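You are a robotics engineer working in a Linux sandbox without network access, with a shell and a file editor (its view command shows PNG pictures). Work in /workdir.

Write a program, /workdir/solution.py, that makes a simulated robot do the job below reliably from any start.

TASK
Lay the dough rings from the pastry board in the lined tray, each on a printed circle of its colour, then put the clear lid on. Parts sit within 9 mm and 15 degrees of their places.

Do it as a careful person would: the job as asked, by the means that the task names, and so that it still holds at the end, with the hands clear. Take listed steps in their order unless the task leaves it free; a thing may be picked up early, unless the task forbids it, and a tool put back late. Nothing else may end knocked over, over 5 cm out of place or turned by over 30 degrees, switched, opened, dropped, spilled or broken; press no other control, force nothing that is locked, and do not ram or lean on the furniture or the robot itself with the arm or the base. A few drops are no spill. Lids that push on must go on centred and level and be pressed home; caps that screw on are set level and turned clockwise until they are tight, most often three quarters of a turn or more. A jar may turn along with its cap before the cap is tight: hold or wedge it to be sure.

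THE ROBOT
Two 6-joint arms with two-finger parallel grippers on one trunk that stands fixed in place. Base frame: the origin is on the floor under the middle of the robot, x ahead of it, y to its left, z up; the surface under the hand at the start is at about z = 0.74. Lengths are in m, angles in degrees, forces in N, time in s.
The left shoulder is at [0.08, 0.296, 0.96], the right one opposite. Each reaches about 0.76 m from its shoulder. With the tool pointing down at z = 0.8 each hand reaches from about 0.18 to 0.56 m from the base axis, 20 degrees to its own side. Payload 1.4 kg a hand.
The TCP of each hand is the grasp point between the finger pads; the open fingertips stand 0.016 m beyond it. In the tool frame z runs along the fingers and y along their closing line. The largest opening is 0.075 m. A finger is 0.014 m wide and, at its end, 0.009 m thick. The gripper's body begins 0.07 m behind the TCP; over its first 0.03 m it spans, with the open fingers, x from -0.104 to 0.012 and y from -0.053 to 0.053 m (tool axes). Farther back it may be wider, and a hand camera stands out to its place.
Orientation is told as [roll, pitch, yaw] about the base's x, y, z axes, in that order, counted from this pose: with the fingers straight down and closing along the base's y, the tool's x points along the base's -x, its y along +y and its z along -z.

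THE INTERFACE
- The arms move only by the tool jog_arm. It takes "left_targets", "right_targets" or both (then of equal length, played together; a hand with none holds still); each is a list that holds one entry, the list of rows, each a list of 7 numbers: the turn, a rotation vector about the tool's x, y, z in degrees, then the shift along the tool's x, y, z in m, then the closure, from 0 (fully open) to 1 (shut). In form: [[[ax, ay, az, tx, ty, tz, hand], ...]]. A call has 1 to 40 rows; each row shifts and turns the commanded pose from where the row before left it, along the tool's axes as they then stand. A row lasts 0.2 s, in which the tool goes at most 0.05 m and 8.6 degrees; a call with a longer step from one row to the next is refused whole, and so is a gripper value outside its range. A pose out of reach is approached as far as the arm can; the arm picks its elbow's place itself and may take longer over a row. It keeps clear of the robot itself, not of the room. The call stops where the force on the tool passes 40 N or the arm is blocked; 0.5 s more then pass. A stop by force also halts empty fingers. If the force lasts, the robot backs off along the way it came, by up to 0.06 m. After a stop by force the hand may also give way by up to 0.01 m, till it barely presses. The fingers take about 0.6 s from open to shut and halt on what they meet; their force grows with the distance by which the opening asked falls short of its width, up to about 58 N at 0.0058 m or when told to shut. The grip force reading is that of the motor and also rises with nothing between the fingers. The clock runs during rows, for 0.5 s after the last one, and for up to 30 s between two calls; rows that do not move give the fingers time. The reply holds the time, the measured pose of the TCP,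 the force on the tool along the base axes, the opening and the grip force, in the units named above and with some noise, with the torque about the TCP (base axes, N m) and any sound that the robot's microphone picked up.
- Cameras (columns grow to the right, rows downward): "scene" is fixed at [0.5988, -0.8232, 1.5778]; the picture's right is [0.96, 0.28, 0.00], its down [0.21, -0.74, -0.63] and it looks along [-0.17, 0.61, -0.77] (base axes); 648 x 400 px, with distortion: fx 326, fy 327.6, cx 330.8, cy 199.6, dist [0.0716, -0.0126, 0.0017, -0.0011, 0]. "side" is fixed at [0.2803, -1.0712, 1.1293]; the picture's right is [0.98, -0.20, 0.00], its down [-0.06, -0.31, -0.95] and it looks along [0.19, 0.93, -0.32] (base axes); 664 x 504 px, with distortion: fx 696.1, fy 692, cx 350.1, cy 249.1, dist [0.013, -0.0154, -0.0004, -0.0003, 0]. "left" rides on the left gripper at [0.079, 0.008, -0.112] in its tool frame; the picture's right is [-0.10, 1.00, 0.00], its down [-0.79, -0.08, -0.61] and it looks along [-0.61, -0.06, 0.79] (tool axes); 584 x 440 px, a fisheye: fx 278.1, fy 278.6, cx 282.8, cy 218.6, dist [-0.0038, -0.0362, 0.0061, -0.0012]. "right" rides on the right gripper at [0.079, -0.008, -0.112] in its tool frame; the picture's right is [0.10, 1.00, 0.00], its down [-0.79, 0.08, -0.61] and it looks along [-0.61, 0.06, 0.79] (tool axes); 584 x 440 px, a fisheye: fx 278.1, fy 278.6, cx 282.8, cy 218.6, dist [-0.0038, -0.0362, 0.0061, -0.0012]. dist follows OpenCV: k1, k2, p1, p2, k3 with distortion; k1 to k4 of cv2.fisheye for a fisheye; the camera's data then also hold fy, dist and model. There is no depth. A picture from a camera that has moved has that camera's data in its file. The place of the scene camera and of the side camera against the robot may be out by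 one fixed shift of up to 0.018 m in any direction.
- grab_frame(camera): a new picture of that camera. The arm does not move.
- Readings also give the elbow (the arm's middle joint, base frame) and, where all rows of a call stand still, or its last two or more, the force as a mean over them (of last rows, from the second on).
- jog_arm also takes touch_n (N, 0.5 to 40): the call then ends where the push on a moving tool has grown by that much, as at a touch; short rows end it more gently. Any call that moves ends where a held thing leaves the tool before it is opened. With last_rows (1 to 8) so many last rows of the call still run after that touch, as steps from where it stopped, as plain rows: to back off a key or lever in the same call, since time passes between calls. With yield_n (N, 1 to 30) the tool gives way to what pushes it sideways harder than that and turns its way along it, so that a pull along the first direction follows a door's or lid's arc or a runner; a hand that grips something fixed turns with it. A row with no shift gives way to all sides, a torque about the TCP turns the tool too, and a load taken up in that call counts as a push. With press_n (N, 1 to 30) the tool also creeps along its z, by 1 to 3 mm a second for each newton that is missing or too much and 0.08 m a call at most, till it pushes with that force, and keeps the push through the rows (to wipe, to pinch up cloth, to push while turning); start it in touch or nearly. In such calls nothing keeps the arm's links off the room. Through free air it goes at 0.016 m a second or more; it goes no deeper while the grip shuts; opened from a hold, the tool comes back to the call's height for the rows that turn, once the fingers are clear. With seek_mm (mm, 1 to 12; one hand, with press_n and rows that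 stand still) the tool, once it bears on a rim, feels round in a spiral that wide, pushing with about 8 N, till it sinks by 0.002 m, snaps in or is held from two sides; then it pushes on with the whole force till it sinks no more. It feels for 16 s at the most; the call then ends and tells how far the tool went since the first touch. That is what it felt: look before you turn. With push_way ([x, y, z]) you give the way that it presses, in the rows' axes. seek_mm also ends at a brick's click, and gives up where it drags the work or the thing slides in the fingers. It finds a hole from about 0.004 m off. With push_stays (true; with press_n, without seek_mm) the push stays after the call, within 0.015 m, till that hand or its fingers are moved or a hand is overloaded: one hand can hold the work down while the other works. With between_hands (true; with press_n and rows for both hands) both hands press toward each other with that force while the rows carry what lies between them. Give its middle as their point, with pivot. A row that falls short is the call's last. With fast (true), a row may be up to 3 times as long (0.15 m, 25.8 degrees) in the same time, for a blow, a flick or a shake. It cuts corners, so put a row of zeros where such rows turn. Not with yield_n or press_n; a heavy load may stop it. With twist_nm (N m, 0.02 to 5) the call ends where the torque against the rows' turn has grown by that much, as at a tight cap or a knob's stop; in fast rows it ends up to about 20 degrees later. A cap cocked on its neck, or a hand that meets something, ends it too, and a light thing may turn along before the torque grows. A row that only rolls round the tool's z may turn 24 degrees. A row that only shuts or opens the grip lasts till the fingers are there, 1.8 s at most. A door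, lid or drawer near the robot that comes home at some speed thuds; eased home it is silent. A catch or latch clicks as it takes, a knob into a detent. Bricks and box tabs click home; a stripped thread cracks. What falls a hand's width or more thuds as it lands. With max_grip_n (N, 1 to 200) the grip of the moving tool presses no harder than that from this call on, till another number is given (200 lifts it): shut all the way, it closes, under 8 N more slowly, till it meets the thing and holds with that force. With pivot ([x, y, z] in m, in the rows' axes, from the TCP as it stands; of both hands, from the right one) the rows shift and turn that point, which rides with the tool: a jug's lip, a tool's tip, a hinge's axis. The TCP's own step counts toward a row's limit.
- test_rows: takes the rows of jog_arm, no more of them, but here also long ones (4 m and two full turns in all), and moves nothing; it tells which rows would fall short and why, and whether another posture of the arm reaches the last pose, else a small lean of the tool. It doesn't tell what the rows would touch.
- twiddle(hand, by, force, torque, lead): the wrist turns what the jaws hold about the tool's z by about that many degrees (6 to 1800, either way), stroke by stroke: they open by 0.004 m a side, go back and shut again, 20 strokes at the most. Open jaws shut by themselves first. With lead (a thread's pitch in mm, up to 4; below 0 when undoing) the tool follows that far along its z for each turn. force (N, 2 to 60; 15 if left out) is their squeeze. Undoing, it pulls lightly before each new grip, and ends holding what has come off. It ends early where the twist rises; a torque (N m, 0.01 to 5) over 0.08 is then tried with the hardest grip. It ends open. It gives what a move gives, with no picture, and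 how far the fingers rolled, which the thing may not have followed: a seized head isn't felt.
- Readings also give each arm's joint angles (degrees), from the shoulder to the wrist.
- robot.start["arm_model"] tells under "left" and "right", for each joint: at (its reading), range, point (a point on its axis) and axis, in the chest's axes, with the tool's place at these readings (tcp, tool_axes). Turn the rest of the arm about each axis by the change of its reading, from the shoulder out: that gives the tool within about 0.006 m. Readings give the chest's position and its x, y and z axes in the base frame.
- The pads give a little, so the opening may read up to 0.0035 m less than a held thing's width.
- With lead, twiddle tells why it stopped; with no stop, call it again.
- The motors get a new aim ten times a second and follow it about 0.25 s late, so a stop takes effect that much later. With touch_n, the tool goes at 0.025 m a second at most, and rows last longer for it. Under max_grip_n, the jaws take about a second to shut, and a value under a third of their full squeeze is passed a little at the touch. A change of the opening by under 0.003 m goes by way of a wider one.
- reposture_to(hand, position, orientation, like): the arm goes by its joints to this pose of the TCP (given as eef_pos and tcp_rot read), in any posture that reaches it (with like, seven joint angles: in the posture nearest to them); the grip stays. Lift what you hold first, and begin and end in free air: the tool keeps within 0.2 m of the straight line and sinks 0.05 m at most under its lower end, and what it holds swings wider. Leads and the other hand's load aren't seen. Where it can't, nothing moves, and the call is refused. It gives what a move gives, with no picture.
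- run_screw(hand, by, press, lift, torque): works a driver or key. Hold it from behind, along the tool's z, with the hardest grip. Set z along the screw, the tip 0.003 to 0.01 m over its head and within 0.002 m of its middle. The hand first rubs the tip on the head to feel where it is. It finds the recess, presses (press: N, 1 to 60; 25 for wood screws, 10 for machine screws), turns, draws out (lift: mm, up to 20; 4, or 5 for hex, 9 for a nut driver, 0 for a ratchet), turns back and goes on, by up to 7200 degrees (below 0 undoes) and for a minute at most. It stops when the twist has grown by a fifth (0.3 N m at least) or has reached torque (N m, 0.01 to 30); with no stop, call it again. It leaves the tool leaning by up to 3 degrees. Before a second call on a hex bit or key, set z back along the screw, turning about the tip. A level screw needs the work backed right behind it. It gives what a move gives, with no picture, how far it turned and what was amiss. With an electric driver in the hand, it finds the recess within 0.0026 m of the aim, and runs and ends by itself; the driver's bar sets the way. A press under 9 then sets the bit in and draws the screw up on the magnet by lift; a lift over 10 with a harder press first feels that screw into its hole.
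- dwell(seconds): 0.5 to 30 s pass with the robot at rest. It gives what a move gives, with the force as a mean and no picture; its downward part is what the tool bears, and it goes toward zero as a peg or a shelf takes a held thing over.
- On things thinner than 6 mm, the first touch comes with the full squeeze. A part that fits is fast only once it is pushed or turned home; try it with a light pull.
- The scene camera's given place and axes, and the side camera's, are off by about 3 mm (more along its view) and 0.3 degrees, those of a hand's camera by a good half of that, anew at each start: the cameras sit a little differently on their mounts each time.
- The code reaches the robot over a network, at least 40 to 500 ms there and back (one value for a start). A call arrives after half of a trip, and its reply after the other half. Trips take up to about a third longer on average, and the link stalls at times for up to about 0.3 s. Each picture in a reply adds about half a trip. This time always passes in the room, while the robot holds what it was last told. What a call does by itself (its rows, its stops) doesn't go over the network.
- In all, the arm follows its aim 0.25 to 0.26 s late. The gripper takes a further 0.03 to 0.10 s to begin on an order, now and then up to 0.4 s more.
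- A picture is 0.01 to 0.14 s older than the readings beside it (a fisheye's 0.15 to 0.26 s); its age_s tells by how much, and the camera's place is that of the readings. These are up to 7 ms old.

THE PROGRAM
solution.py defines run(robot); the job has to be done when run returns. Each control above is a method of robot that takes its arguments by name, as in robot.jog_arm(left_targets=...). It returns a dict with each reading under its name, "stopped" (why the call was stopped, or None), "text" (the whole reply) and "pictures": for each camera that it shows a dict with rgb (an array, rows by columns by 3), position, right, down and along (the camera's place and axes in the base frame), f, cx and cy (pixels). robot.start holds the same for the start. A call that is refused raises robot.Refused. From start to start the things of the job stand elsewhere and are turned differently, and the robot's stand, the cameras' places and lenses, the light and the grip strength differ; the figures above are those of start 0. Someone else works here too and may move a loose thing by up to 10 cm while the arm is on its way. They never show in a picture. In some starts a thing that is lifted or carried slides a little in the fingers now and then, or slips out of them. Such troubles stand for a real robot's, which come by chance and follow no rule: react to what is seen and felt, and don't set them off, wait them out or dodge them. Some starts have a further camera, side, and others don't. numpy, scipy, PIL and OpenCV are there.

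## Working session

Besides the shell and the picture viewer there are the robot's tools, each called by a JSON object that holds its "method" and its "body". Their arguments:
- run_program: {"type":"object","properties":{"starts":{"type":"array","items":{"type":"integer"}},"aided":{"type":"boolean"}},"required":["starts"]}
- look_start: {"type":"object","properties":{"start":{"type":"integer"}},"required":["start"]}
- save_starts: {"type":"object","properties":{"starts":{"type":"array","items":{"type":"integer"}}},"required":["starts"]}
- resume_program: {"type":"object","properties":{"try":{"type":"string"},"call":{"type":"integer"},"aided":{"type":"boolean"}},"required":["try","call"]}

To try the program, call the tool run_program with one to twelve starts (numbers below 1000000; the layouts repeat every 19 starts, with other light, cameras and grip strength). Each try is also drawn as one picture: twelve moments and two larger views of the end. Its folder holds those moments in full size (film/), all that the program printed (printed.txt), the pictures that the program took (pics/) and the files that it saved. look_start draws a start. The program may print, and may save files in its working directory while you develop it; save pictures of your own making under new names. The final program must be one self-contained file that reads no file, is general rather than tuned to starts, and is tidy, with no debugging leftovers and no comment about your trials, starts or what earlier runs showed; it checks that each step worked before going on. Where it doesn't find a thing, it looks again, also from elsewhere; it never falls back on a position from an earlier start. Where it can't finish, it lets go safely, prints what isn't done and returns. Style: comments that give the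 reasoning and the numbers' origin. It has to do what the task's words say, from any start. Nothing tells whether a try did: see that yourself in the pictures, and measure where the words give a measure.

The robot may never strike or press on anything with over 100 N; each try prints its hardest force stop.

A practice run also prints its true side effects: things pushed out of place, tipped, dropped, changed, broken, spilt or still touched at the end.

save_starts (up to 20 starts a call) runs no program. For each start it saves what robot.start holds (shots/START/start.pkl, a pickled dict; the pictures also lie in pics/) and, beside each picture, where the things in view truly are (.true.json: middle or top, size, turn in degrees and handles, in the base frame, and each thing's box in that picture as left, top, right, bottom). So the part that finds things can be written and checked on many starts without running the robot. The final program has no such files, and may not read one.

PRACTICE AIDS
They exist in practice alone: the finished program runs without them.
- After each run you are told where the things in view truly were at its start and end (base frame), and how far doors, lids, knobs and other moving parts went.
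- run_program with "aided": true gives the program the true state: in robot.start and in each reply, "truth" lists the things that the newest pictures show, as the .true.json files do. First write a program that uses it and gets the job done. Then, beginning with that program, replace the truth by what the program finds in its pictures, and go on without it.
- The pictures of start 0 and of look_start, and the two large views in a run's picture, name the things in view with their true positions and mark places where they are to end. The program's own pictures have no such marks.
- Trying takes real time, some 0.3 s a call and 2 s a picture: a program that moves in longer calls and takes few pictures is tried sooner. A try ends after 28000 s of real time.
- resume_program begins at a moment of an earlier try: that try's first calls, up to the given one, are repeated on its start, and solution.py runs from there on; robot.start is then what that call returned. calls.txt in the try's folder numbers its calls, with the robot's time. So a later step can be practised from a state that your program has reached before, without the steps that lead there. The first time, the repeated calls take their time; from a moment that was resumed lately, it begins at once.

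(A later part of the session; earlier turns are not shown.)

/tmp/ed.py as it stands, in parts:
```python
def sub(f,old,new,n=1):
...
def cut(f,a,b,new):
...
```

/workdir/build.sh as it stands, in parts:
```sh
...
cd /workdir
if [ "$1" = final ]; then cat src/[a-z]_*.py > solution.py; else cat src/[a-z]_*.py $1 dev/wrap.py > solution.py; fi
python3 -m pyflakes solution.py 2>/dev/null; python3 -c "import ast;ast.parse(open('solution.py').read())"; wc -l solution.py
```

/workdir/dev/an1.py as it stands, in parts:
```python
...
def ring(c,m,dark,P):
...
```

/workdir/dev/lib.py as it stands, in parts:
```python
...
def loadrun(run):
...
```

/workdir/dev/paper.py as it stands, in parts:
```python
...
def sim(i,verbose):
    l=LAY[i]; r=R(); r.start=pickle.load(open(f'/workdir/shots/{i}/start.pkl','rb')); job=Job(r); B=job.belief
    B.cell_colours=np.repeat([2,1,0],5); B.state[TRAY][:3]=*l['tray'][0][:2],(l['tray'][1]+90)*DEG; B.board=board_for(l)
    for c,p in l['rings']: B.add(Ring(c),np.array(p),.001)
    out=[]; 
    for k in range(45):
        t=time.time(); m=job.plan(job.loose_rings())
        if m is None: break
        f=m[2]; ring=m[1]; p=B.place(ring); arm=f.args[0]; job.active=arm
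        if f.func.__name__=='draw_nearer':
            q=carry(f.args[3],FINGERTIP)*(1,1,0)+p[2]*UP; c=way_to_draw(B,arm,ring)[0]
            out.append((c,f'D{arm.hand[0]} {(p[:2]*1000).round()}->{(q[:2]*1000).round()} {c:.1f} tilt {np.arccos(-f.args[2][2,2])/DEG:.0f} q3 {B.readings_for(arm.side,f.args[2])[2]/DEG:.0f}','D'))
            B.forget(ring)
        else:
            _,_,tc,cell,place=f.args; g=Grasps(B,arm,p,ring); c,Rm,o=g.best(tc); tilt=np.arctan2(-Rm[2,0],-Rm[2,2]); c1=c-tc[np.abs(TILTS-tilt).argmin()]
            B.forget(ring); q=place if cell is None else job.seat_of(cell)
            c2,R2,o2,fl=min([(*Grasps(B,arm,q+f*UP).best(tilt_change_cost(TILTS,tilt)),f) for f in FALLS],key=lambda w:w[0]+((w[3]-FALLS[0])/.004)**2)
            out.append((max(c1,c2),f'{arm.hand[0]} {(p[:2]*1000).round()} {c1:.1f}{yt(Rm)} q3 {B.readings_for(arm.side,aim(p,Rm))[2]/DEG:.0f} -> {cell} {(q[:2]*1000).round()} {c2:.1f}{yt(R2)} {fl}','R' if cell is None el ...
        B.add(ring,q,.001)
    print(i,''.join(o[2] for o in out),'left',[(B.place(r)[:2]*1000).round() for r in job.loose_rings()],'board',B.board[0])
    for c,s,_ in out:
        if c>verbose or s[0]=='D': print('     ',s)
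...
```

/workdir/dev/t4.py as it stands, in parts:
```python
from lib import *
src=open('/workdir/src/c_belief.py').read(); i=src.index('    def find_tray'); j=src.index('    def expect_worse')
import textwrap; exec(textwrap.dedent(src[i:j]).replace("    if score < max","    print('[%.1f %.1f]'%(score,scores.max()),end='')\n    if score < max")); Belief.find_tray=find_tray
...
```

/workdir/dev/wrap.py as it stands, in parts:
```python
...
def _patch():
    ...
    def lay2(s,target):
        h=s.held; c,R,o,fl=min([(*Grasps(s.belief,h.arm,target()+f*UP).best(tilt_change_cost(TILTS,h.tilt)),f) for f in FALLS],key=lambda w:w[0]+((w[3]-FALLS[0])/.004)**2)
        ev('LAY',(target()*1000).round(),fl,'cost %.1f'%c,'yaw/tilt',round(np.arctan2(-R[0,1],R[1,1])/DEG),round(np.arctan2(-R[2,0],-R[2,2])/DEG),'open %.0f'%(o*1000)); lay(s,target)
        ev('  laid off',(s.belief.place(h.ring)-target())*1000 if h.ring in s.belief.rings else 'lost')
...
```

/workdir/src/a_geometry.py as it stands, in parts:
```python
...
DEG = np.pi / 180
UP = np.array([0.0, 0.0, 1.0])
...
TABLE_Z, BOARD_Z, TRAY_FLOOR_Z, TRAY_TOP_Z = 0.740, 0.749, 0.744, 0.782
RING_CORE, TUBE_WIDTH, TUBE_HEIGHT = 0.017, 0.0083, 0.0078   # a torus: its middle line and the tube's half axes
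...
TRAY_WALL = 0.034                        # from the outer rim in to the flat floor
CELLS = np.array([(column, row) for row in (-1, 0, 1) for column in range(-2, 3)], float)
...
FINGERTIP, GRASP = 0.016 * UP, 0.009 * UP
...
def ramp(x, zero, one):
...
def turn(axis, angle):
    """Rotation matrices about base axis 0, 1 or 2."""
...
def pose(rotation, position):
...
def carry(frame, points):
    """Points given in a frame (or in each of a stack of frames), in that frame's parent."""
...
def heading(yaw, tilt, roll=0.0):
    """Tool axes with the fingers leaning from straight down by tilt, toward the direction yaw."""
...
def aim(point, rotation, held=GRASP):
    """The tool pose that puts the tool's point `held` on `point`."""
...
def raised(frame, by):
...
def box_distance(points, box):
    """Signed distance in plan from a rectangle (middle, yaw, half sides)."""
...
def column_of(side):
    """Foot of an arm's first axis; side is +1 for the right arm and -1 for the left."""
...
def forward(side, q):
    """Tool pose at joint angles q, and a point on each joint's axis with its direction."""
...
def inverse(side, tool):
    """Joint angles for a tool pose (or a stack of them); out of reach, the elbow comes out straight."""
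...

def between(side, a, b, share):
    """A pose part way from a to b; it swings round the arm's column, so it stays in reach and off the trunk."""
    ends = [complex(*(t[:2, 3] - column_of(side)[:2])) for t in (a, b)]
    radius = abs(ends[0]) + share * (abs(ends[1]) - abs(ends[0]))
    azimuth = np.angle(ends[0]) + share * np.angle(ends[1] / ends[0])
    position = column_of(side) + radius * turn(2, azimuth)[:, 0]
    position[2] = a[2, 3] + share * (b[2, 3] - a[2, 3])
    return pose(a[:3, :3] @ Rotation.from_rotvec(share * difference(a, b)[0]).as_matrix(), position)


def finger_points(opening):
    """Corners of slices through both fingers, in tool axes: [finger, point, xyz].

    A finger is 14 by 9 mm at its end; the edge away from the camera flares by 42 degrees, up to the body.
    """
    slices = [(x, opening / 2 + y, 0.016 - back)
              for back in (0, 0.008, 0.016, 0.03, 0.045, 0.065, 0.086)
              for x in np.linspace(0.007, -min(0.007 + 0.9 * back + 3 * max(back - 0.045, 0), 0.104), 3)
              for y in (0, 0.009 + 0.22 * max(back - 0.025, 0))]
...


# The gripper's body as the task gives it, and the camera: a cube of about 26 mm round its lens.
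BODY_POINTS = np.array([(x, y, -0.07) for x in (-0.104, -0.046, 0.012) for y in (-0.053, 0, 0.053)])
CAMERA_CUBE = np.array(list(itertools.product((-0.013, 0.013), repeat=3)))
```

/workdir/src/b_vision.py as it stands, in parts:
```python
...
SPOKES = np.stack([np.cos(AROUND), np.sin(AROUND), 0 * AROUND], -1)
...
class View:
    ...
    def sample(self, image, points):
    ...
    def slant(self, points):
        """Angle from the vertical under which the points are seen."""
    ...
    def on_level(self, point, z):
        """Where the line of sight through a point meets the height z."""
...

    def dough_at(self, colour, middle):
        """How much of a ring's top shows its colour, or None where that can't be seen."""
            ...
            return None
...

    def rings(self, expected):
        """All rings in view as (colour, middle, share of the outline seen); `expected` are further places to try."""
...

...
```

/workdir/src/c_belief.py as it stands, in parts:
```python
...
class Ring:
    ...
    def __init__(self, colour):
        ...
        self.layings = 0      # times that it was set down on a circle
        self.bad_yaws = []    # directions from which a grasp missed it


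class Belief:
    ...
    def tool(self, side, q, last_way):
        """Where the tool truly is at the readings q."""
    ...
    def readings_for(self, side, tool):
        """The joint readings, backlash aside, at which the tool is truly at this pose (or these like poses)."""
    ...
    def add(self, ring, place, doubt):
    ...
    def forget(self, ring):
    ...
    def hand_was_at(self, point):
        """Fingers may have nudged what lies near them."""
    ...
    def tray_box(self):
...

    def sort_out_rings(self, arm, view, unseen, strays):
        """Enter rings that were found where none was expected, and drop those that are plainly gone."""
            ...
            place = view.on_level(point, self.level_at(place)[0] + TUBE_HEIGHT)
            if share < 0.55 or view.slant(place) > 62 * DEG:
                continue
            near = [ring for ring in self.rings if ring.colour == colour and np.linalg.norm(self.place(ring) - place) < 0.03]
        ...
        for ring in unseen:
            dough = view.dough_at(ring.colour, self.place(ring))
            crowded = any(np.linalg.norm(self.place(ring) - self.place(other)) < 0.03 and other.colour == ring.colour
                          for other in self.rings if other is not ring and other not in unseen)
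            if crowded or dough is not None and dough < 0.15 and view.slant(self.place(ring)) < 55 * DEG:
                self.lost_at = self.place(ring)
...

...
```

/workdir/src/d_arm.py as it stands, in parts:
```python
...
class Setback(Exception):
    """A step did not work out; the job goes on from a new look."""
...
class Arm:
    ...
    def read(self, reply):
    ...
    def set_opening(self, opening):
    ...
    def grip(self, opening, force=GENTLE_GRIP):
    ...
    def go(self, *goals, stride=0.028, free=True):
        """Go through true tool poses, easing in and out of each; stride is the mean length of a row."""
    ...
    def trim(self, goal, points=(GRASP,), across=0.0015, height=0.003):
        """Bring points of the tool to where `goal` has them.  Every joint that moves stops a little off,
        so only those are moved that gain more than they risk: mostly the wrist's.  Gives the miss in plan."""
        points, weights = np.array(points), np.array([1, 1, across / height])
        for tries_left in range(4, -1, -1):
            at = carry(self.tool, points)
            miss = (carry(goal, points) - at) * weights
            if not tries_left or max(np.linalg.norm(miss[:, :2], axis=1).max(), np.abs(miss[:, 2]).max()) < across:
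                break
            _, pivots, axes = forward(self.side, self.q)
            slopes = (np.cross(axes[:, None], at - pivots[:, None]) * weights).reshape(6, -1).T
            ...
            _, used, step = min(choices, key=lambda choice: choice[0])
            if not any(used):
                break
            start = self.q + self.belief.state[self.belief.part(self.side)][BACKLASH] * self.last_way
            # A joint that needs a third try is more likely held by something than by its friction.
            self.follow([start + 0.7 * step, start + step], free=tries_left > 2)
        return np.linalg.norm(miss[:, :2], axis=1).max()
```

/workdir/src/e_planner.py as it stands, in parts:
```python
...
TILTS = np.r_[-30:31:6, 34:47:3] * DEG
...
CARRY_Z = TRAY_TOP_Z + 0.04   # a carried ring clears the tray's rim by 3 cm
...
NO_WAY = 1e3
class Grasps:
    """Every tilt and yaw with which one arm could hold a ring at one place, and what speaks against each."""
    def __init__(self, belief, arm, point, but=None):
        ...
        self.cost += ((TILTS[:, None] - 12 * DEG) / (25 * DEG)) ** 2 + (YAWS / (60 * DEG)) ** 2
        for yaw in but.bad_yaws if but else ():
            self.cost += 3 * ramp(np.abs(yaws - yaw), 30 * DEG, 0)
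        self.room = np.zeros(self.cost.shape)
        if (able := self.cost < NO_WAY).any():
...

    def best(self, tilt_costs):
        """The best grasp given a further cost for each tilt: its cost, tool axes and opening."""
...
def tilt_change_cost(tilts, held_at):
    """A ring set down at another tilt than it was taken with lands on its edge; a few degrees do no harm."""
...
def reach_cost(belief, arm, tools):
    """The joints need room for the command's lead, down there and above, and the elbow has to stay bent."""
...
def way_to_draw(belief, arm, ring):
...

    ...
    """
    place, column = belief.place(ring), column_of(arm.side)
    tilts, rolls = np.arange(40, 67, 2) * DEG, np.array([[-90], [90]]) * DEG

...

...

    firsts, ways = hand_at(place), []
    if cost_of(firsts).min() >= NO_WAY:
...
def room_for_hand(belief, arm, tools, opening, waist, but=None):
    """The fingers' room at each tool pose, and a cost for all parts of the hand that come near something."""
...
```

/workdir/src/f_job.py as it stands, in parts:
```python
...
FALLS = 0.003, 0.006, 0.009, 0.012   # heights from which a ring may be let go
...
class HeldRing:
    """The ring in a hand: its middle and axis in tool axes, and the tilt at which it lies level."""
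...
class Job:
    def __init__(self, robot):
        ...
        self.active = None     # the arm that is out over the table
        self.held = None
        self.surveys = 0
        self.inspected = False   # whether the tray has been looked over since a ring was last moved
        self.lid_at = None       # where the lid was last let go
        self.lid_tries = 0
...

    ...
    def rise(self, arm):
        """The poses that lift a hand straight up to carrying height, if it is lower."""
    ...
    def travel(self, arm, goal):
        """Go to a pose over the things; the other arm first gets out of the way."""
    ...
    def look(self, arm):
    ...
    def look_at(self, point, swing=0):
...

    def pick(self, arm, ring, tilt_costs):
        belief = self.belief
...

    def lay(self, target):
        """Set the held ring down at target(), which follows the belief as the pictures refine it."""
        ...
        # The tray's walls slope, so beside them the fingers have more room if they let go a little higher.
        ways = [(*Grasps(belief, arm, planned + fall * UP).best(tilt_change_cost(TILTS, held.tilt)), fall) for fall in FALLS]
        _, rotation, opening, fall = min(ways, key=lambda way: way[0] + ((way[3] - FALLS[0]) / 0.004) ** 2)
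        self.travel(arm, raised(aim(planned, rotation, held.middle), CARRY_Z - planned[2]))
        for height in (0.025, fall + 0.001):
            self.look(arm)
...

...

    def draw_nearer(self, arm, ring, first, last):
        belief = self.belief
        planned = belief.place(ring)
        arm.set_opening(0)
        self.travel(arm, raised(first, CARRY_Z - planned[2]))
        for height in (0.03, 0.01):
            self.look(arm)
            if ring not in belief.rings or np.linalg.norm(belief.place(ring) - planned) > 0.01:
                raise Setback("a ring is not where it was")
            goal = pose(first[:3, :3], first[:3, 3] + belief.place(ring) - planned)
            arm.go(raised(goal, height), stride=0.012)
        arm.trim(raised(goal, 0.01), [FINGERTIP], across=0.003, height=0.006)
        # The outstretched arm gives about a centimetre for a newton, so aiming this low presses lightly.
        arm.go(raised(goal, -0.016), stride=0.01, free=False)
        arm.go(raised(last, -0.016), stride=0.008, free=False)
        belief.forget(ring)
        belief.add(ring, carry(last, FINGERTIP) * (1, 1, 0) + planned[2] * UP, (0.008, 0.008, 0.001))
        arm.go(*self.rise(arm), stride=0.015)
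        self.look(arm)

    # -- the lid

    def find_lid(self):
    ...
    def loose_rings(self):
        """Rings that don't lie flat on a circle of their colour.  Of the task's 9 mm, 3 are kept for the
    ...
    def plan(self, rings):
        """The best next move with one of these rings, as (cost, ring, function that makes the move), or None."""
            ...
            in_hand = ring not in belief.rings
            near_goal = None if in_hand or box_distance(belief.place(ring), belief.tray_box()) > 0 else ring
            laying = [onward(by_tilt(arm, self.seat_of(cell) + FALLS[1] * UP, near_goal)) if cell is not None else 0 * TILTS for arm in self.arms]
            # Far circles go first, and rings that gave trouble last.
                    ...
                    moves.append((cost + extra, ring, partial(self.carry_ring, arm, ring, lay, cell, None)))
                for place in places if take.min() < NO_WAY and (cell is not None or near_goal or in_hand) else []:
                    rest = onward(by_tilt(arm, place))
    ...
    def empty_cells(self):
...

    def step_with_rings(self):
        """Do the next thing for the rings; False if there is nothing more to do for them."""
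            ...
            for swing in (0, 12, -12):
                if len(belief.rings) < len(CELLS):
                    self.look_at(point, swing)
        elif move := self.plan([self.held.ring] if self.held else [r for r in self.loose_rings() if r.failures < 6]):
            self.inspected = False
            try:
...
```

```bash
cd /workdir/dev; awk '$1>=365 && $1<=500' ../runs/012_start64/events.txt | grep -v "inhand\| plan " | cut -c1-130 | awk '$1<=410 || $1>=490'; cat > t9.py <<'E'
from lib import *
L=loadrun('012_start64')
for m in L['moves']:
    if 368<=m['n']<=374 or 493<=m['n']<=500:
        r=L['log'][m['n']-1][2]; print(m['n'],m['q']/DEG,'miss',m['miss']/DEG,carry(forward(1,m['q'])[0],FINGERTIP)*1000,carry(forward(1,m['goal'])[0],FINGERTIP)*1000,r['right_force'])
E
python3 t9.py; python3 t5.py 012_start64 367 369 374 378 380 385
```

```text
365   811   see r (13, 13) 15 T [0.1 0.1 0.3]
365   811   laid off [5.7 1.5 0.3]
365   811 DRAW right [746.3 -60.3 746.6] to [701.3 -38.6 756.6] [ 19.2 128.  -90. ] [ 22.2 140.  -90. ] [ 24.8  79.7  44.3   0.5  
367   817   see r (2, 2) 15 T [-0.1  0.6  0.2]
369   820   see r (1, 1) 15 T [0.3 0.3 1.1]
370   823   trim [0.8 1.6 5.5] -> [0.8 1.6 5.5] 0
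374   831   see r (1, 2) 15 T [-0.2  0.3 -0.1] +2[747. -60. 748.] -2[701. -39. 747.]
374   831   drawn lost
374   831 DRAW right [747.4 -60.3 747.8] to [717.5 -62.6 757.8] [ 19.2 128.  -90. ] [ 19.9 138.  -90. ] [ 24.7  80.   43.4   1.1  
378   837   see r (2, 2) 15 T [ 0.  -0.1  0. ]
380   840   see r (2, 2) 15 T [ 0.  -0.4 -0. ]
381   843   trim [ 1.3 -0.6  4.8] -> [ 1.3 -0.6  4.8] 0
385   851   see r (1, 2) 15 T [ 0.1 -0.1  0.1] ~2[29.5  2.8  0. ]
385   851   drawn [746.9 -59.7 747.8]
385   851 DRAW right [746.9 -59.7 747.8] to [717.  -62.  757.8] [ 19.3 128.  -90. ] [ 19.9 138.  -90. ] [ 24.8  79.9  43.5   1.1  
387   854   see r (2, 2) 15 T [0.1 0.2 0.4]
389   858   see r (1, 1) 15 T [0.2 0.1 0.6]
394   867   trim [1.7 2.9 6.5] -> [3.  1.3 8. ] 4
398   875   see r (1, 2) 16 T [-0.1 -0.1 -0.1] +2[747. -60. 748.]
398   875   drawn [717.  -62.  747.8]
400   883   see r (8, 8) 16 T [ 0.6  0.1 -0.2]
402   887   see r (9, 9) 16 T [-0.2 -0.9 -0.3]
402   887 SURVEY
404   892   see r (12, 13) 16 T [0.4 0.4 0.2] ~0[ 0.7 -3.1 -3.4]
406   895   see r (10, 10) 16 T [-0.1 -0.3 -0.5] ~0[-3.8  0.6  4.3]
408   899   see r (11, 11) 16 T [-0.5  0.2 -0.3]
410   904   see r (5, 5) 15 T [-0.3  0.2 -0.2] -2[717. -62. 748.]
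490  1100   see l (15, 17) 15 T [0.5 2.  0.2] -2[721. -76. 747.]
490  1100   board (array([0.4, 0.1]), 0.01538343170586867, array([0.1, 0.2])) tray [ 504.3 -198.6   -3.8   58.6   64. ]
490  1100 DRAW right [745.7 -59.4 746.8] to [700.6 -37.7 756.8] [ 19.3 128.  -90. ] [ 22.3 140.  -90. ] [ 24.8  79.9  43.7   0.9  
493  1114   see r (2, 2) 15 T [0.1 0.5 0.6]
495  1117   see r (2, 2) 15 T [-0.2  0.3  0.3]
496  1120   trim [1.3 0.9 5.9] -> [1.3 0.9 5.9] 0
500  1128   see r (1, 2) 15 T [-0.2  0.3 -0.1] ~2[ 22.7 -14.4   1. ]
500  1128   drawn [723.3 -52.1 747.8]
500  1128 DRAW right [723.3 -52.1 747.8] to [632.3 -10.6 757.8] [ 20.5 134.  -90. ] [ 26.8 140.  -90. ] [ 26.   76.6  45.5   8.5  
368 [ 24.7   75.78  45.88   3.45  96.5  -88.99] miss [ 0.14  0.02  0.44  0.05 -0.01  0.05] [741.18 -57.51 802.76] [743.09 -56.75 807.75] [-9.3, -4.0, 3.1]
370 [ 24.68  78.03  44.68   1.51  96.6  -88.91] miss [ 0.11 -0.51  0.06 -0.03  0.08  0.11] [744.11 -56.78 791.56] [742.93 -56.71 786.71] [-11.9, -5.3, 4.4]
371 [ 24.94  81.16  42.27  -3.75  96.77 -89.49] miss [ 0.33 -1.36 -0.23 -3.36  0.22 -0.49] [754.22 -49.09 791.53] [743.05 -56.32 760.95] [-9.9, -3.3, 6.4]
372 [ 27.91  77.43  42.96  15.04  95.79 -87.98] miss [-0.03 -0.37  0.32 -1.01  0.03  0.15] [702.72 -29.9  765.36] [700.32 -32.87 759.24] [0.3, 0.1, -2.9]
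373 [ 27.49  70.08  40.37  24.47  95.79 -88.05] miss [-0.05 -0.19 -0.46  0.14  0.06 -0.  ] [705.55 -34.23 842.16] [702.97 -32.92 835.78] [-0.6, -0.6, -2.7]
494 [ 24.94  76.33  44.59   4.29  96.53 -88.95] miss [ 0.03  0.36 -0.47  0.65  0.06  0.01] [741.34 -54.17 803.03] [743.07 -55.8  807.3 ] [-11.2, -4.9, 2.9]
496 [ 24.92  78.41  43.85   1.85  96.56 -88.95] miss [ 0.04 -0.51  0.07 -0.1   0.09 -0.01] [744.21 -53.21 792.09] [743.83 -55.83 787.04] [-10.8, -4.8, 4.1]
497 [ 25.01  81.52  41.18  -2.41  96.58 -88.95] miss [ 0.1  -1.43 -0.38 -2.52  0.09 -0.03] [753.62 -47.65 790.18] [743.94 -55.4  761.19] [-8.8, -4.1, 5.6]
498 [ 27.89  77.09  41.36  15.77  95.89 -88.19] miss [-0.09 -0.96 -0.63 -0.66  0.18 -0.1 ] [708.04 -27.72 779.  ] [700.68 -31.96 759.49] [-2.0, -2.4, -2.1]
499 [ 27.76  71.57  37.96  24.4   95.95 -88.31] miss [-0.05  0.09 -1.31  0.88  0.11 -0.06] [709.62 -28.83 843.16] [708.31 -30.73 836.03] [-2.3, -1.9, -3.0]
```

View /workdir/view/a.png

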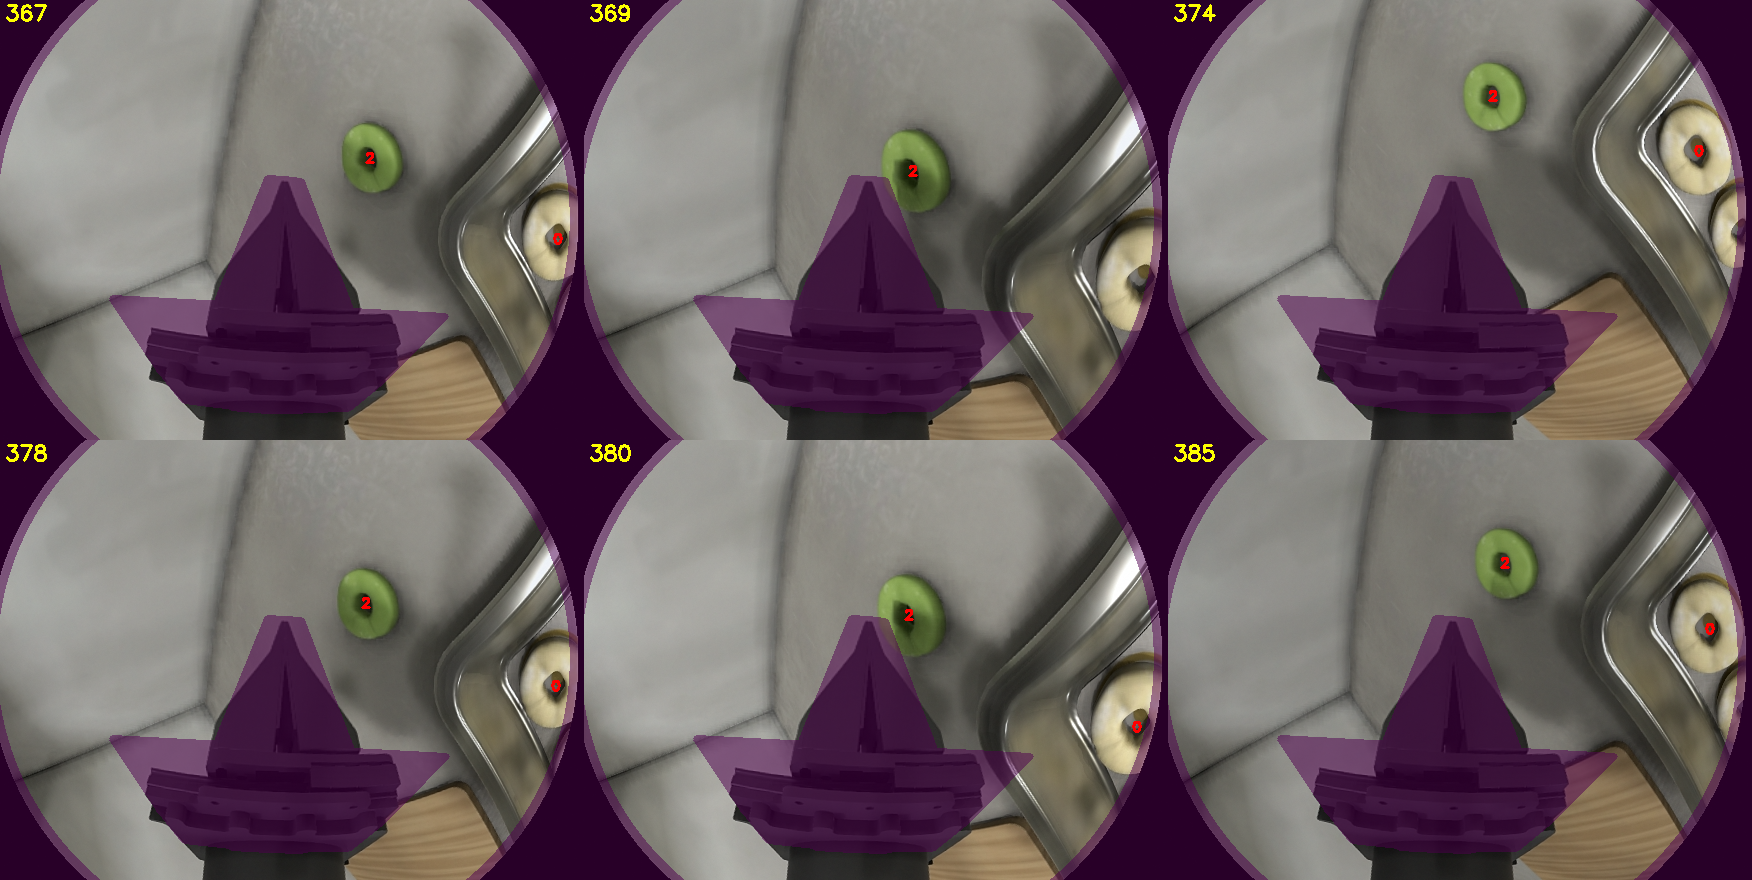

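```bash
cd /workdir && python3 - <<'E'
exec(open('/tmp/ed.py').read())
cut('src/a_geometry.py','def between','def finger_points','''def between(side, a, b, share):
    """A pose part way from a to b.  It swings round the arm's column, so it stays in reach and off the
    trunk, and it turns the way that the joints do, which is not always the shorter way."""
    ends = [complex(*(t[:2, 3] - column_of(side)[:2])) for t in (a, b)]
    radius = abs(ends[0]) + share * (abs(ends[1]) - abs(ends[0]))
    azimuth = np.angle(ends[0]) + share * np.angle(ends[1] / ends[0])
    position = column_of(side) + radius * turn(2, azimuth)[:, 0]
    position[2] = a[2, 3] + share * (b[2, 3] - a[2, 3])
    return pose(forward(side, (1 - share) * inverse(side, a) + share * inverse(side, b))[0][:3, :3], position)


''')
sub('src/a_geometry.py','for x in (-0.104, -0.046, 0.012) for y','for x in np.linspace(-0.104, 0.012, 10) for y')
# grudges
sub('src/c_belief.py',"        self.bad_yaws = []    # directions from which a grasp missed it\n","""        self.tried = []       # closing lines of the jaws in tries with it since the last that worked

    def grudge(self, rotations):
        \"\"\"A cost for holding the hand within 30 degrees of a way that has just failed.\"\"\"
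        return sum(3 * ramp(rotations[..., :3, 1] @ line, np.cos(30 * DEG), 1) for line in self.tried)
""")
sub('src/e_planner.py','''        for yaw in but.bad_yaws if but else ():
            self.cost += 3 * ramp(np.abs(yaws - yaw), 30 * DEG, 0)
''','''        self.cost += but.grudge(self.rotations) if but else 0
''')
cut('src/e_planner.py','    tilts, rolls = np.arange(40','    firsts, ways = hand_at','''    tilts, yaws, rolls = np.arange(40, 67, 2) * DEG, np.arange(-30, 31, 10)[:, None] * DEG, np.array([[[-90]], [[90]]]) * DEG

    def cost_of(tools):
        cost = reach_cost(belief, arm, tools) + ring.grudge(tools)
        if (able := cost < NO_WAY).any():
            cost[able] += room_for_hand(belief, arm, tools[able], 0, place[2], ring)[1]
        return cost

    def hand_at(point):
        """The best pose for each way of rolling."""
        tools = aim(point + 0.01 * UP, heading(np.arctan2(*(point - column)[1::-1]) + yaws, tilts, rolls), FINGERTIP)
        costs = cost_of(tools) + (yaws / (30 * DEG)) ** 2
        return tools.reshape(2, -1, 4, 4)[(0, 1), costs.reshape(2, -1).argmin(1)]

''')
cut('src/f_job.py','    def pick(self','    def lay(self','''    def close_in(self, arm, ring, planned, heights):
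        """Come down over a ring in steps, looking before each.  `planned` is the tool's pose at the ring's
        place as it is known now; gives that pose at the place where the ring was last seen."""
        belief = self.belief
        place = belief.place(ring)
        ring.tried.append(planned[:3, 1])
        self.travel(arm, raised(planned, max(CARRY_Z - place[2], 0.04)))
        for height in heights:
            view = self.look(arm)
            # From low down something else may hide it, so after two such tries the belief is trusted.
            if (ring not in belief.rings or np.linalg.norm(belief.place(ring) - place) > 0.01
                    or ring.failures < 2 and view.lacks_ring(ring.colour, belief.place(ring))):
                belief.lost_at = place
                raise Setback("a ring is not where it was")
            goal = pose(planned[:3, :3], planned[:3, 3] + belief.place(ring) - place)
            arm.go(raised(goal, height), stride=0.012)
        return goal

    def pick(self, arm, ring, tilt_costs):
        belief = self.belief
        _, rotation, opening = Grasps(belief, arm, belief.place(ring), ring).best(tilt_costs)
        arm.set_opening(opening)
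        goal = self.close_in(arm, ring, aim(belief.place(ring), rotation), (0.025, 0.004))
        arm.trim(raised(goal, 0.003), across=0.002)
        arm.go(raised(arm.tool, goal[2, 3] - arm.tool[2, 3] - 0.001), free=False)
        place = belief.place(ring)
        belief.hand_was_at(place)
        # With the pads above the ring's top or beside its middle, the jaws would only flick it away.
        if np.linalg.norm(carry(arm.tool, GRASP) - place) > 0.012:
            belief.lost_at = place
            raise Setback("the fingers don't get down beside a ring")
        arm.grip(0)
        if not HeldRing.WIDTH[0] < (width := arm.opening) < HeldRing.WIDTH[1]:
            belief.lost_at = place
            arm.grip(opening)
            raise Setback(f"the jaws closed to {width:.3f} m, not on a ring")
        belief.forget(ring)
        ring.tried.clear()
        self.held = HeldRing(arm, ring, place)

''')
sub('src/f_job.py','''        ways = [(*Grasps(belief, arm, planned + fall * UP).best(tilt_change_cost(TILTS, held.tilt)), fall) for fall in FALLS]
''','''        tilt_costs = tilt_change_cost(TILTS, held.tilt)
        ways = [(*Grasps(belief, arm, planned + fall * UP, held.ring).best(tilt_costs), fall) for fall in FALLS]
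''')
sub('src/f_job.py','''        self.travel(arm, raised(aim(planned, rotation, held.middle), CARRY_Z - planned[2]))
''','''        held.ring.tried.append(rotation[:, 1])
        self.travel(arm, raised(aim(planned, rotation, held.middle), CARRY_Z - planned[2]))
''')
sub('src/f_job.py','''        self.held = None
        belief.hand_was_at(place)
''','''        self.held = None
        held.ring.tried.clear()
        belief.hand_was_at(place)
''')
cut('src/f_job.py','    def draw_nearer','    # -- the lid','''    def draw_nearer(self, arm, ring, first, last):
        belief = self.belief
        arm.set_opening(0)
        goal = self.close_in(arm, ring, first, (0.03, 0.01))
        arm.trim(raised(goal, 0.01), [FINGERTIP], across=0.003, height=0.006)
        # The outstretched arm gives about a centimetre for a newton, so aiming this low presses lightly.
        arm.go(raised(goal, -0.016), stride=0.01, free=False)
        start = belief.place(ring)
        if carry(arm.tool, FINGERTIP)[2] > start[2] + TUBE_HEIGHT + 0.012:
            raise Setback("the fingers don't get down to a far ring")
        arm.go(raised(last, -0.016), stride=0.008, free=False)
        # It may have been left behind anywhere on the way.
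        stroke = (carry(last, FINGERTIP) - start) * (1, 1, 0)
        belief.forget(ring)
        belief.add(ring, start + stroke, np.abs(stroke) / 3 + (0.008, 0.008, 0.001))
        arm.go(*self.rise(arm), stride=0.015)
        self.look(arm)
        if ring in belief.rings and np.linalg.norm(belief.place(ring) - start) < 0.008:
            raise Setback("a far ring did not come along")
        ring.tried.clear()

''')
sub('src/f_job.py','''            near_goal = None if in_hand or box_distance(belief.place(ring), belief.tray_box()) > 0 else ring
''','''            near_goal = ring if in_hand or box_distance(belief.place(ring), belief.tray_box()) < 0 else None
''')
sub('src/f_job.py','(cell is not None or near_goal or in_hand)','(cell is not None or near_goal)')
sub('src/f_job.py','''                if len(belief.rings) < len(CELLS):
                    self.look_at(point, swing)
        elif move := self.plan([self.held.ring] if self.held else [r for r in self.loose_rings() if r.failures < 6]):
''','''                if not swing or len(belief.rings) < len(CELLS):
                    self.look_at(point, swing)
        elif move := self.plan([self.held.ring] if self.held else self.rings_to_lay()):
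''')
sub('src/f_job.py','''    def step_with_rings(self):''','''    def rings_to_lay(self):
        wanted = self.belief.cell_colours[self.empty_cells()]
        return [ring for ring in self.loose_rings() if ring.colour in wanted and ring.failures < 6]

    def step_with_rings(self):''')
cut('src/b_vision.py','    def dough_at','    def rings(self','''    def lacks_ring(self, colour, middle):
        """Whether the top of a ring at this place would be in the picture, and its colour isn't there."""
        top = (middle + RING_CORE * SPOKES)[None]
        return self.sample(self.clear, top).mean() > 0.8 and self.sample(self.dough[colour], top).mean() < 0.15

''')
sub('src/c_belief.py','''            dough = view.dough_at(ring.colour, self.place(ring))
''','')
sub('src/c_belief.py','if crowded or dough is not None and dough < 0.15 and view.slant','if crowded or view.lacks_ring(ring.colour, self.place(ring)) and view.slant')
sub('src/c_belief.py','''            if share < 0.55 or view.slant(place) > 62 * DEG:
''','''            if share < 0.55 or view.slant(place) > 62 * DEG or self.in_tray_wall(view, place):
''')
sub('src/c_belief.py','''    def sort_out_rings(self''','''    def in_tray_wall(self, view, place):
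        """Whether the line of sight to a place ends on the tray's wall, whose steel mirrors the rings."""
        if self.cell_colours is None:
            return False
        at_ring, at_rim = (box_distance(point, self.tray_box()) for point in (place, view.on_level(place, TRAY_TOP_Z)))
        return at_ring > -TRAY_WALL and min(at_ring, at_rim) < 0.003

    def sort_out_rings(self''')
sub('src/d_arm.py','''            if not tries_left or max(np.linalg.norm(miss[:, :2], axis=1).max(), np.abs(miss[:, 2]).max()) < across:
                break
''','''            worst = max(np.linalg.norm(miss[:, :2], axis=1).max(), np.abs(miss[:, 2]).max())
            if not tries_left or not across < worst < 0.015:   # friction leaves no such miss: something is in the way
                return
''')
sub('src/d_arm.py','''            if not any(used):
                break
''','''            if not any(used):
                return
''')
sub('src/d_arm.py','''        return np.linalg.norm(miss[:, :2], axis=1).max()
''','')
sub('src/d_arm.py',"mostly the wrist's.  Gives the miss in plan.","mostly the wrist's.")
sub('src/d_arm.py',"for tries_left in range(4, -1, -1):\n            at","for tries_made in range(4):\n            at")
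sub('src/d_arm.py',"if not tries_left or not across","if not across")
sub('src/d_arm.py',"free=tries_left > 2","free=tries_made < 2")
sub('dev/wrap.py','Grasps(s.belief,h.arm,target()+f*UP)','Grasps(s.belief,h.arm,target()+f*UP,h.ring)')
sub('dev/paper.py',"""tilt {np.arccos(-f.args[2][2,2])/DEG:.0f} q3 {B.readings_for(arm.side,f.args[2])[2]/DEG:.0f}'""","""{Rotation.from_matrix(f.args[2][:3,:3]).as_euler("ZYZ",degrees=True).round()} q3 {B.readings_for(arm.side,f.args[2])[2]/DEG:.0f} {time.time()-t:.0f}s'""")
E
./build.sh; cd dev; export OMP_NUM_THREADS=1; (timeout 570 python3 paper.py 12 7 12 17 10 4 > /tmp/p1.txt &  timeout 570 python3 paper.py 12 11 13 6 15 14 16 > /tmp/p2.txt; wait); cat /tmp/p1.txt /tmp/p2.txt
```

```text
1825 solution.py
7 LLLLLLRLLLRLLRLLL left [array([747., -68.])] board [0.44 0.09]
12 LLDRLRLLLLRLLLRLRLLDDRLDDDRL left [] board [0.51 0.09]
      Dl [731. 246.]->[701. 248.] 2.1 [ -5. 138. -90.] q3 55 3s
      r [459.   7.] 1.9(38, 46) q3 113 -> 14 [ 714. -146.] 12.1(19, 46) 0.012
      Dl [779. 102.]->[709. 173.] 9.1 [ -5. 118. -90.] q3 41 2s
      Dl [709. 173.]->[699. 202.] 5.4 [-11. 140. -90.] q3 58 2s
      Dr [724. -11.]->[696. -23.] 18.8 [ 24. 124. -90.] q3 45 1s
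      Dl [696. -23.]->[711.  46.] 24.1 [-37. 128.  90.] q3 51 1s
      Dl [711.  46.]->[696. 144.] 7.3 [-21. 132. -90.] q3 50 1s
17 LLLLLLLLRLLLRLRLRLRL left [] board [0.33 0.17]
10 LLLLLLLLLLLLLLL left [] board [0.32 0.15]
4 LLLLLLLRLLLRLRLLLDRL left [] board [0.43 0.1 ]
      Dl [756.  35.]->[663.  71.] 5.3 [-11. 120. -90.] q3 39 2s
11 LLLLLLLRLLLLLLDLDL left [] board [0.47 0.22]
      Dl [759. 290.]->[659. 291.] 2.3 [ -1. 132. -90.] q3 50 3s
      Dl [775. 101.]->[679. 128.] 4.4 [ -6. 120. -90.] q3 42 2s
13 LLLLLLLRLLRLRLRLLDLDL left [] board [0.43 0.1 ]
      Dl [654.  -2.]->[627.  12.] 1.8 [-27. 140. -90.] q3 55 5s
      Dl [755.  43.]->[661.  78.] 4.2 [-30. 120.  90.] q3 43 2s
6 LLLLLLLRLLLLLDLDLDL left [] board [0.47 0.2 ]
      Dl [715. 190.]->[685. 195.] 1.7 [-10. 140. -90.] q3 56 4s
      Dl [775. 372.]->[676. 362.] 2.5 [  6. 124. -90.] q3 49 3s
      Dl [748.  86.]->[653. 116.] 2.5 [-17. 122. -90.] q3 51 2s
15 LLLLLLLLLRLLRLLLDL left [] board [0.38 0.09]
      Dl [679. -57.]->[592.  -7.] 2.5 [-30. 126. -90.] q3 49 3s
14 LLLLLLLLLLLRLRLLDRL left [] board [0.38 0.1 ]
      Dl [705.  49.]->[612.  85.] 2.0 [-21. 134. -90.] q3 50 5s
16 LLLLLLRLLLLLRLLDLRL left [] board [0.39 0.15]
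      Dr [658. -35.]->[631. -47.] 1.6 [ -6. 126. -90.] q3 52 4s
```

```bash
cd /workdir; ls; wc -l src/*.py dev/*.py; cat build.sh; ls runs | tail -20
```

```text
build.sh
dev
pics
runs
shots
solution.py
src
start0
view
   187 src/a_geometry.py
   290 src/b_vision.py
   377 src/c_belief.py
   200 src/d_arm.py
   125 src/e_planner.py
   551 src/f_job.py
    83 dev/an1.py
    51 dev/an2.py
     5 dev/an3.py
    29 dev/an4.py
    20 dev/an5.py
    19 dev/an6.py
    31 dev/base.py
    46 dev/col.py
    29 dev/det0.py
    25 dev/e1.py
    22 dev/e2.py
    20 dev/e3.py
    49 dev/exp_lay.py
    34 dev/geo.py
    27 dev/kin.py
    11 dev/lay.py
    24 dev/layouts.py
    16 dev/lib.py
    15 dev/mont.py
    29 dev/off1.py
    37 dev/paper.py
    20 dev/t.py
    16 dev/t2.py
    18 dev/t3.py
    19 dev/t4.py
    10 dev/t5.py
    11 dev/t6.py
    28 dev/t7.py
    17 dev/t8.py
     5 dev/t9.py
     9 dev/v1.py
    95 dev/wrap.py
    13 dev/x1.py
  2613 total
#!/bin/bash
# build.sh [experiment file]  -> solution.py with logging;  build.sh final -> plain
cd /workdir
if [ "$1" = final ]; then cat src/[a-z]_*.py > solution.py; else cat src/[a-z]_*.py $1 dev/wrap.py > solution.py; fi
python3 -m pyflakes solution.py 2>/dev/null; python3 -c "import ast;ast.parse(open('solution.py').read())"; wc -l solution.py
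009_start0
009_start12
010_start38
010_start45
010_start48
010_start50
011_start0
011_start1
011_start3
011_start5
011_start8
011_start9
012_start60
012_start61
012_start64
012_start66
012_start67
012_start68
012_start69
012_start74
```

```bash
cd /workdir; cat src/e_planner.py
```

```text
# ---------------------------------------------------------------- choosing grasps

# Beyond 46 degrees of tilt the camera would meet the table; yaws count from the arm's own direction.
TILTS = np.r_[-30:31:6, 34:47:3] * DEG
YAWS = np.arange(-72, 73, 6) * DEG
CARRY_Z = TRAY_TOP_Z + 0.04   # a carried ring clears the tray's rim by 3 cm
# With the elbow straighter than this, its friction (some 2 N m) reads as a force near the 40 N stop.
LEAST_ELBOW = STRAIGHT_ELBOW + 19 * DEG
NO_WAY = 1e3


class Grasps:
    """Every tilt and yaw with which one arm could hold a ring at one place, and what speaks against each."""

    def __init__(self, belief, arm, point, but=None):
        reach = point - column_of(arm.side)
        yaws = np.arctan2(reach[1], reach[0]) + YAWS
        self.rotations = heading(yaws, TILTS[:, None])
        tools = aim(point, self.rotations)
        self.cost = reach_cost(belief, arm, tools)
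        self.cost += ((TILTS[:, None] - 12 * DEG) / (25 * DEG)) ** 2 + (YAWS / (60 * DEG)) ** 2
        self.cost += but.grudge(self.rotations) if but else 0
        self.room = np.zeros(self.cost.shape)
        if (able := self.cost < NO_WAY).any():
            self.room[able], crowding = room_for_hand(belief, arm, tools[able], 2 * RING_RADIUS + 0.008, point[2], but)
            self.cost[able] += crowding
        self.by_tilt = self.cost.min(1)

    def best(self, tilt_costs):
        """The best grasp given a further cost for each tilt: its cost, tool axes and opening."""
        cost = self.cost + tilt_costs[:, None]
        index = np.unravel_index(cost.argmin(), cost.shape)
        # The room beside each finger is shared between its inner and its outer face.
        gap = np.clip((self.room[index] + 0.004) / 2, 0.003, 0.011)
        return cost[index], self.rotations[index], 2 * (RING_RADIUS + gap)


def tilt_change_cost(tilts, held_at):
    """A ring set down at another tilt than it was taken with lands on its edge; a few degrees do no harm."""
    change = np.abs(tilts - held_at)
    return np.where(change < 10 * DEG, (change / (4 * DEG)) ** 2, NO_WAY)


def reach_cost(belief, arm, tools):
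    """The joints need room for the command's lead, down there and above, and the elbow has to stay bent."""
    low, high = (belief.readings_for(arm.side, raised(tools, by)) for by in (-0.003, 0.06))
    margin = np.minimum(np.minimum(low, high) - JOINT_LOW, JOINT_HIGH - np.maximum(low, high)).min(-1)
    elbow = np.minimum(low, high)[..., 2]
    cost = 2 * ramp(margin, 8 * DEG, 0) ** 2 + 5 * ramp(elbow, LEAST_ELBOW + 16 * DEG, LEAST_ELBOW) ** 2
    cost += 3 * ramp(low[..., 0], 50 * DEG, 65 * DEG) ** 2   # across the trunk
    return np.where((margin > 1.5 * DEG) & (elbow > LEAST_ELBOW) & (low[..., 0] < 65 * DEG), cost, NO_WAY)


def way_to_draw(belief, arm, ring):
    """How an arm can draw a ring nearer that lies too far out for a grasp: (cost, first pose, last pose) or None.

    Rolled a quarter turn, the camera is beside the hand and no longer under it, so the hand can lie
    flatter and reaches 7 cm farther.  The shut fingertips rest in the ring's hole, 10 mm over its
    middle, and the hand straightens up as it comes in, to pass over the board.
    """
    place, column = belief.place(ring), column_of(arm.side)
    tilts, yaws, rolls = np.arange(40, 67, 2) * DEG, np.arange(-30, 31, 10)[:, None] * DEG, np.array([[[-90]], [[90]]]) * DEG

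    def cost_of(tools):
        cost = reach_cost(belief, arm, tools) + ring.grudge(tools)
        if (able := cost < NO_WAY).any():
            cost[able] += room_for_hand(belief, arm, tools[able], 0, place[2], ring)[1]
        return cost

    def hand_at(point):
        """The best pose for each way of rolling."""
        tools = aim(point + 0.01 * UP, heading(np.arctan2(*(point - column)[1::-1]) + yaws, tilts, rolls), FINGERTIP)
        costs = cost_of(tools) + (yaws / (30 * DEG)) ** 2
        return tools.reshape(2, -1, 4, 4)[(0, 1), costs.reshape(2, -1).argmin(1)]

    firsts, ways = hand_at(place), []
    if cost_of(firsts).min() >= NO_WAY:
        return None
    for angle, length in itertools.product(np.arange(-75, 76, 15) * DEG, (0.03, 0.05, 0.07, 0.1)):
        end = place - length * turn(2, angle) @ unit((place - column) * (1, 1, 0))
        if room_at(belief, np.linspace(place, end, 8)[2:] - 0.004 * UP, place[2], ring).min() < RING_RADIUS + 0.006:
            continue
        # A stroke that leaves it still too far out counts by how far, as another can follow.
        after = min(Grasps(belief, arm, end, ring).cost.min(), 12 + 100 * max(np.linalg.norm((end - column)[:2]) - 0.64, 0))
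        for first, last in zip(firsts, hand_at(end)):
            along = np.array([between(arm.side, first, last, share) for share in np.linspace(0, 1, 5)])
            ways.append((cost_of(along).max() + after + 15 * length + 3 * angle**2, first, last))
    return min((way for way in ways if way[0] < NO_WAY), key=lambda way: way[0], default=None)


def room_at(belief, points, waist, but=None):
    """About how far each point is from the things that stand higher than a ring lying with its middle at `waist`."""
    z, room = points[..., 2], np.full(points.shape[:-1], 0.05)
    middle = points.reshape(-1, 3).mean(0)
    for ring in belief.rings:
        place = belief.place(ring)
        if ring is not but and place[2] > waist - 0.013 and np.linalg.norm(place - middle) < 0.25:
            beside = np.linalg.norm(points[..., :2] - place[:2], axis=-1) - RING_RADIUS
            room = np.minimum(room, np.maximum(beside, z - place[2] - TUBE_HEIGHT))
    if belief.board and waist < BOARD_Z + 0.002:
        room = np.minimum(room, np.maximum(box_distance(points, belief.board), z - BOARD_Z))
    if belief.cell_colours is not None:
        outside = box_distance(points, belief.tray_box())
        off_slope = 0.5 * (z - TRAY_FLOOR_Z) - 0.87 * (outside + TRAY_WALL)   # its walls rise at 60 degrees
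        room = np.minimum(room, np.max([outside, z - TRAY_TOP_Z, off_slope], 0))
    return room


def room_for_hand(belief, arm, tools, opening, waist, but=None):
    """The fingers' room at each tool pose, and a cost for all parts of the hand that come near something."""
    fingers = carry(tools, finger_points(opening).reshape(-1, 3))
    bulk = carry(tools, np.r_[BODY_POINTS, arm.mount[:3, 3] + CAMERA_CUBE])
    finger_room = room_at(belief, fingers, waist, but).min(-1)
    bulk_room = np.minimum(room_at(belief, bulk, waist, but), bulk[..., 2] - waist + TUBE_HEIGHT).min(-1)
    hand = np.concatenate([fingers, bulk], -2)
    # The robot's own deck ends at x = 0.15 and z = 0.85, and the arms stand on it in columns 7 cm in radius.
    own_room = np.minimum(np.maximum(hand[..., 0] - 0.15, hand[..., 2] - 0.83),
                          np.linalg.norm(np.abs(hand[..., :2]) - COLUMN[:2], axis=-1) - 0.07).min(-1)
    # A wall may stand a hand's width beyond the outermost ring; the cameras can't tell how near.
    wall_room = belief.outermost + 0.08 - hand[..., 1].max(-1)
    cost = (np.maximum(0.008 - finger_room, 0) / 0.0035) ** 2 + (np.maximum(0.018 - bulk_room, 0) / 0.006) ** 2
    cost += (np.maximum(0.035 - own_room, 0) / 0.008) ** 2 + (np.maximum(0.02 - wall_room, 0) / 0.01) ** 2
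    return finger_room, np.where((bulk_room > 0.001) & (own_room > 0.012), cost, NO_WAY)
```

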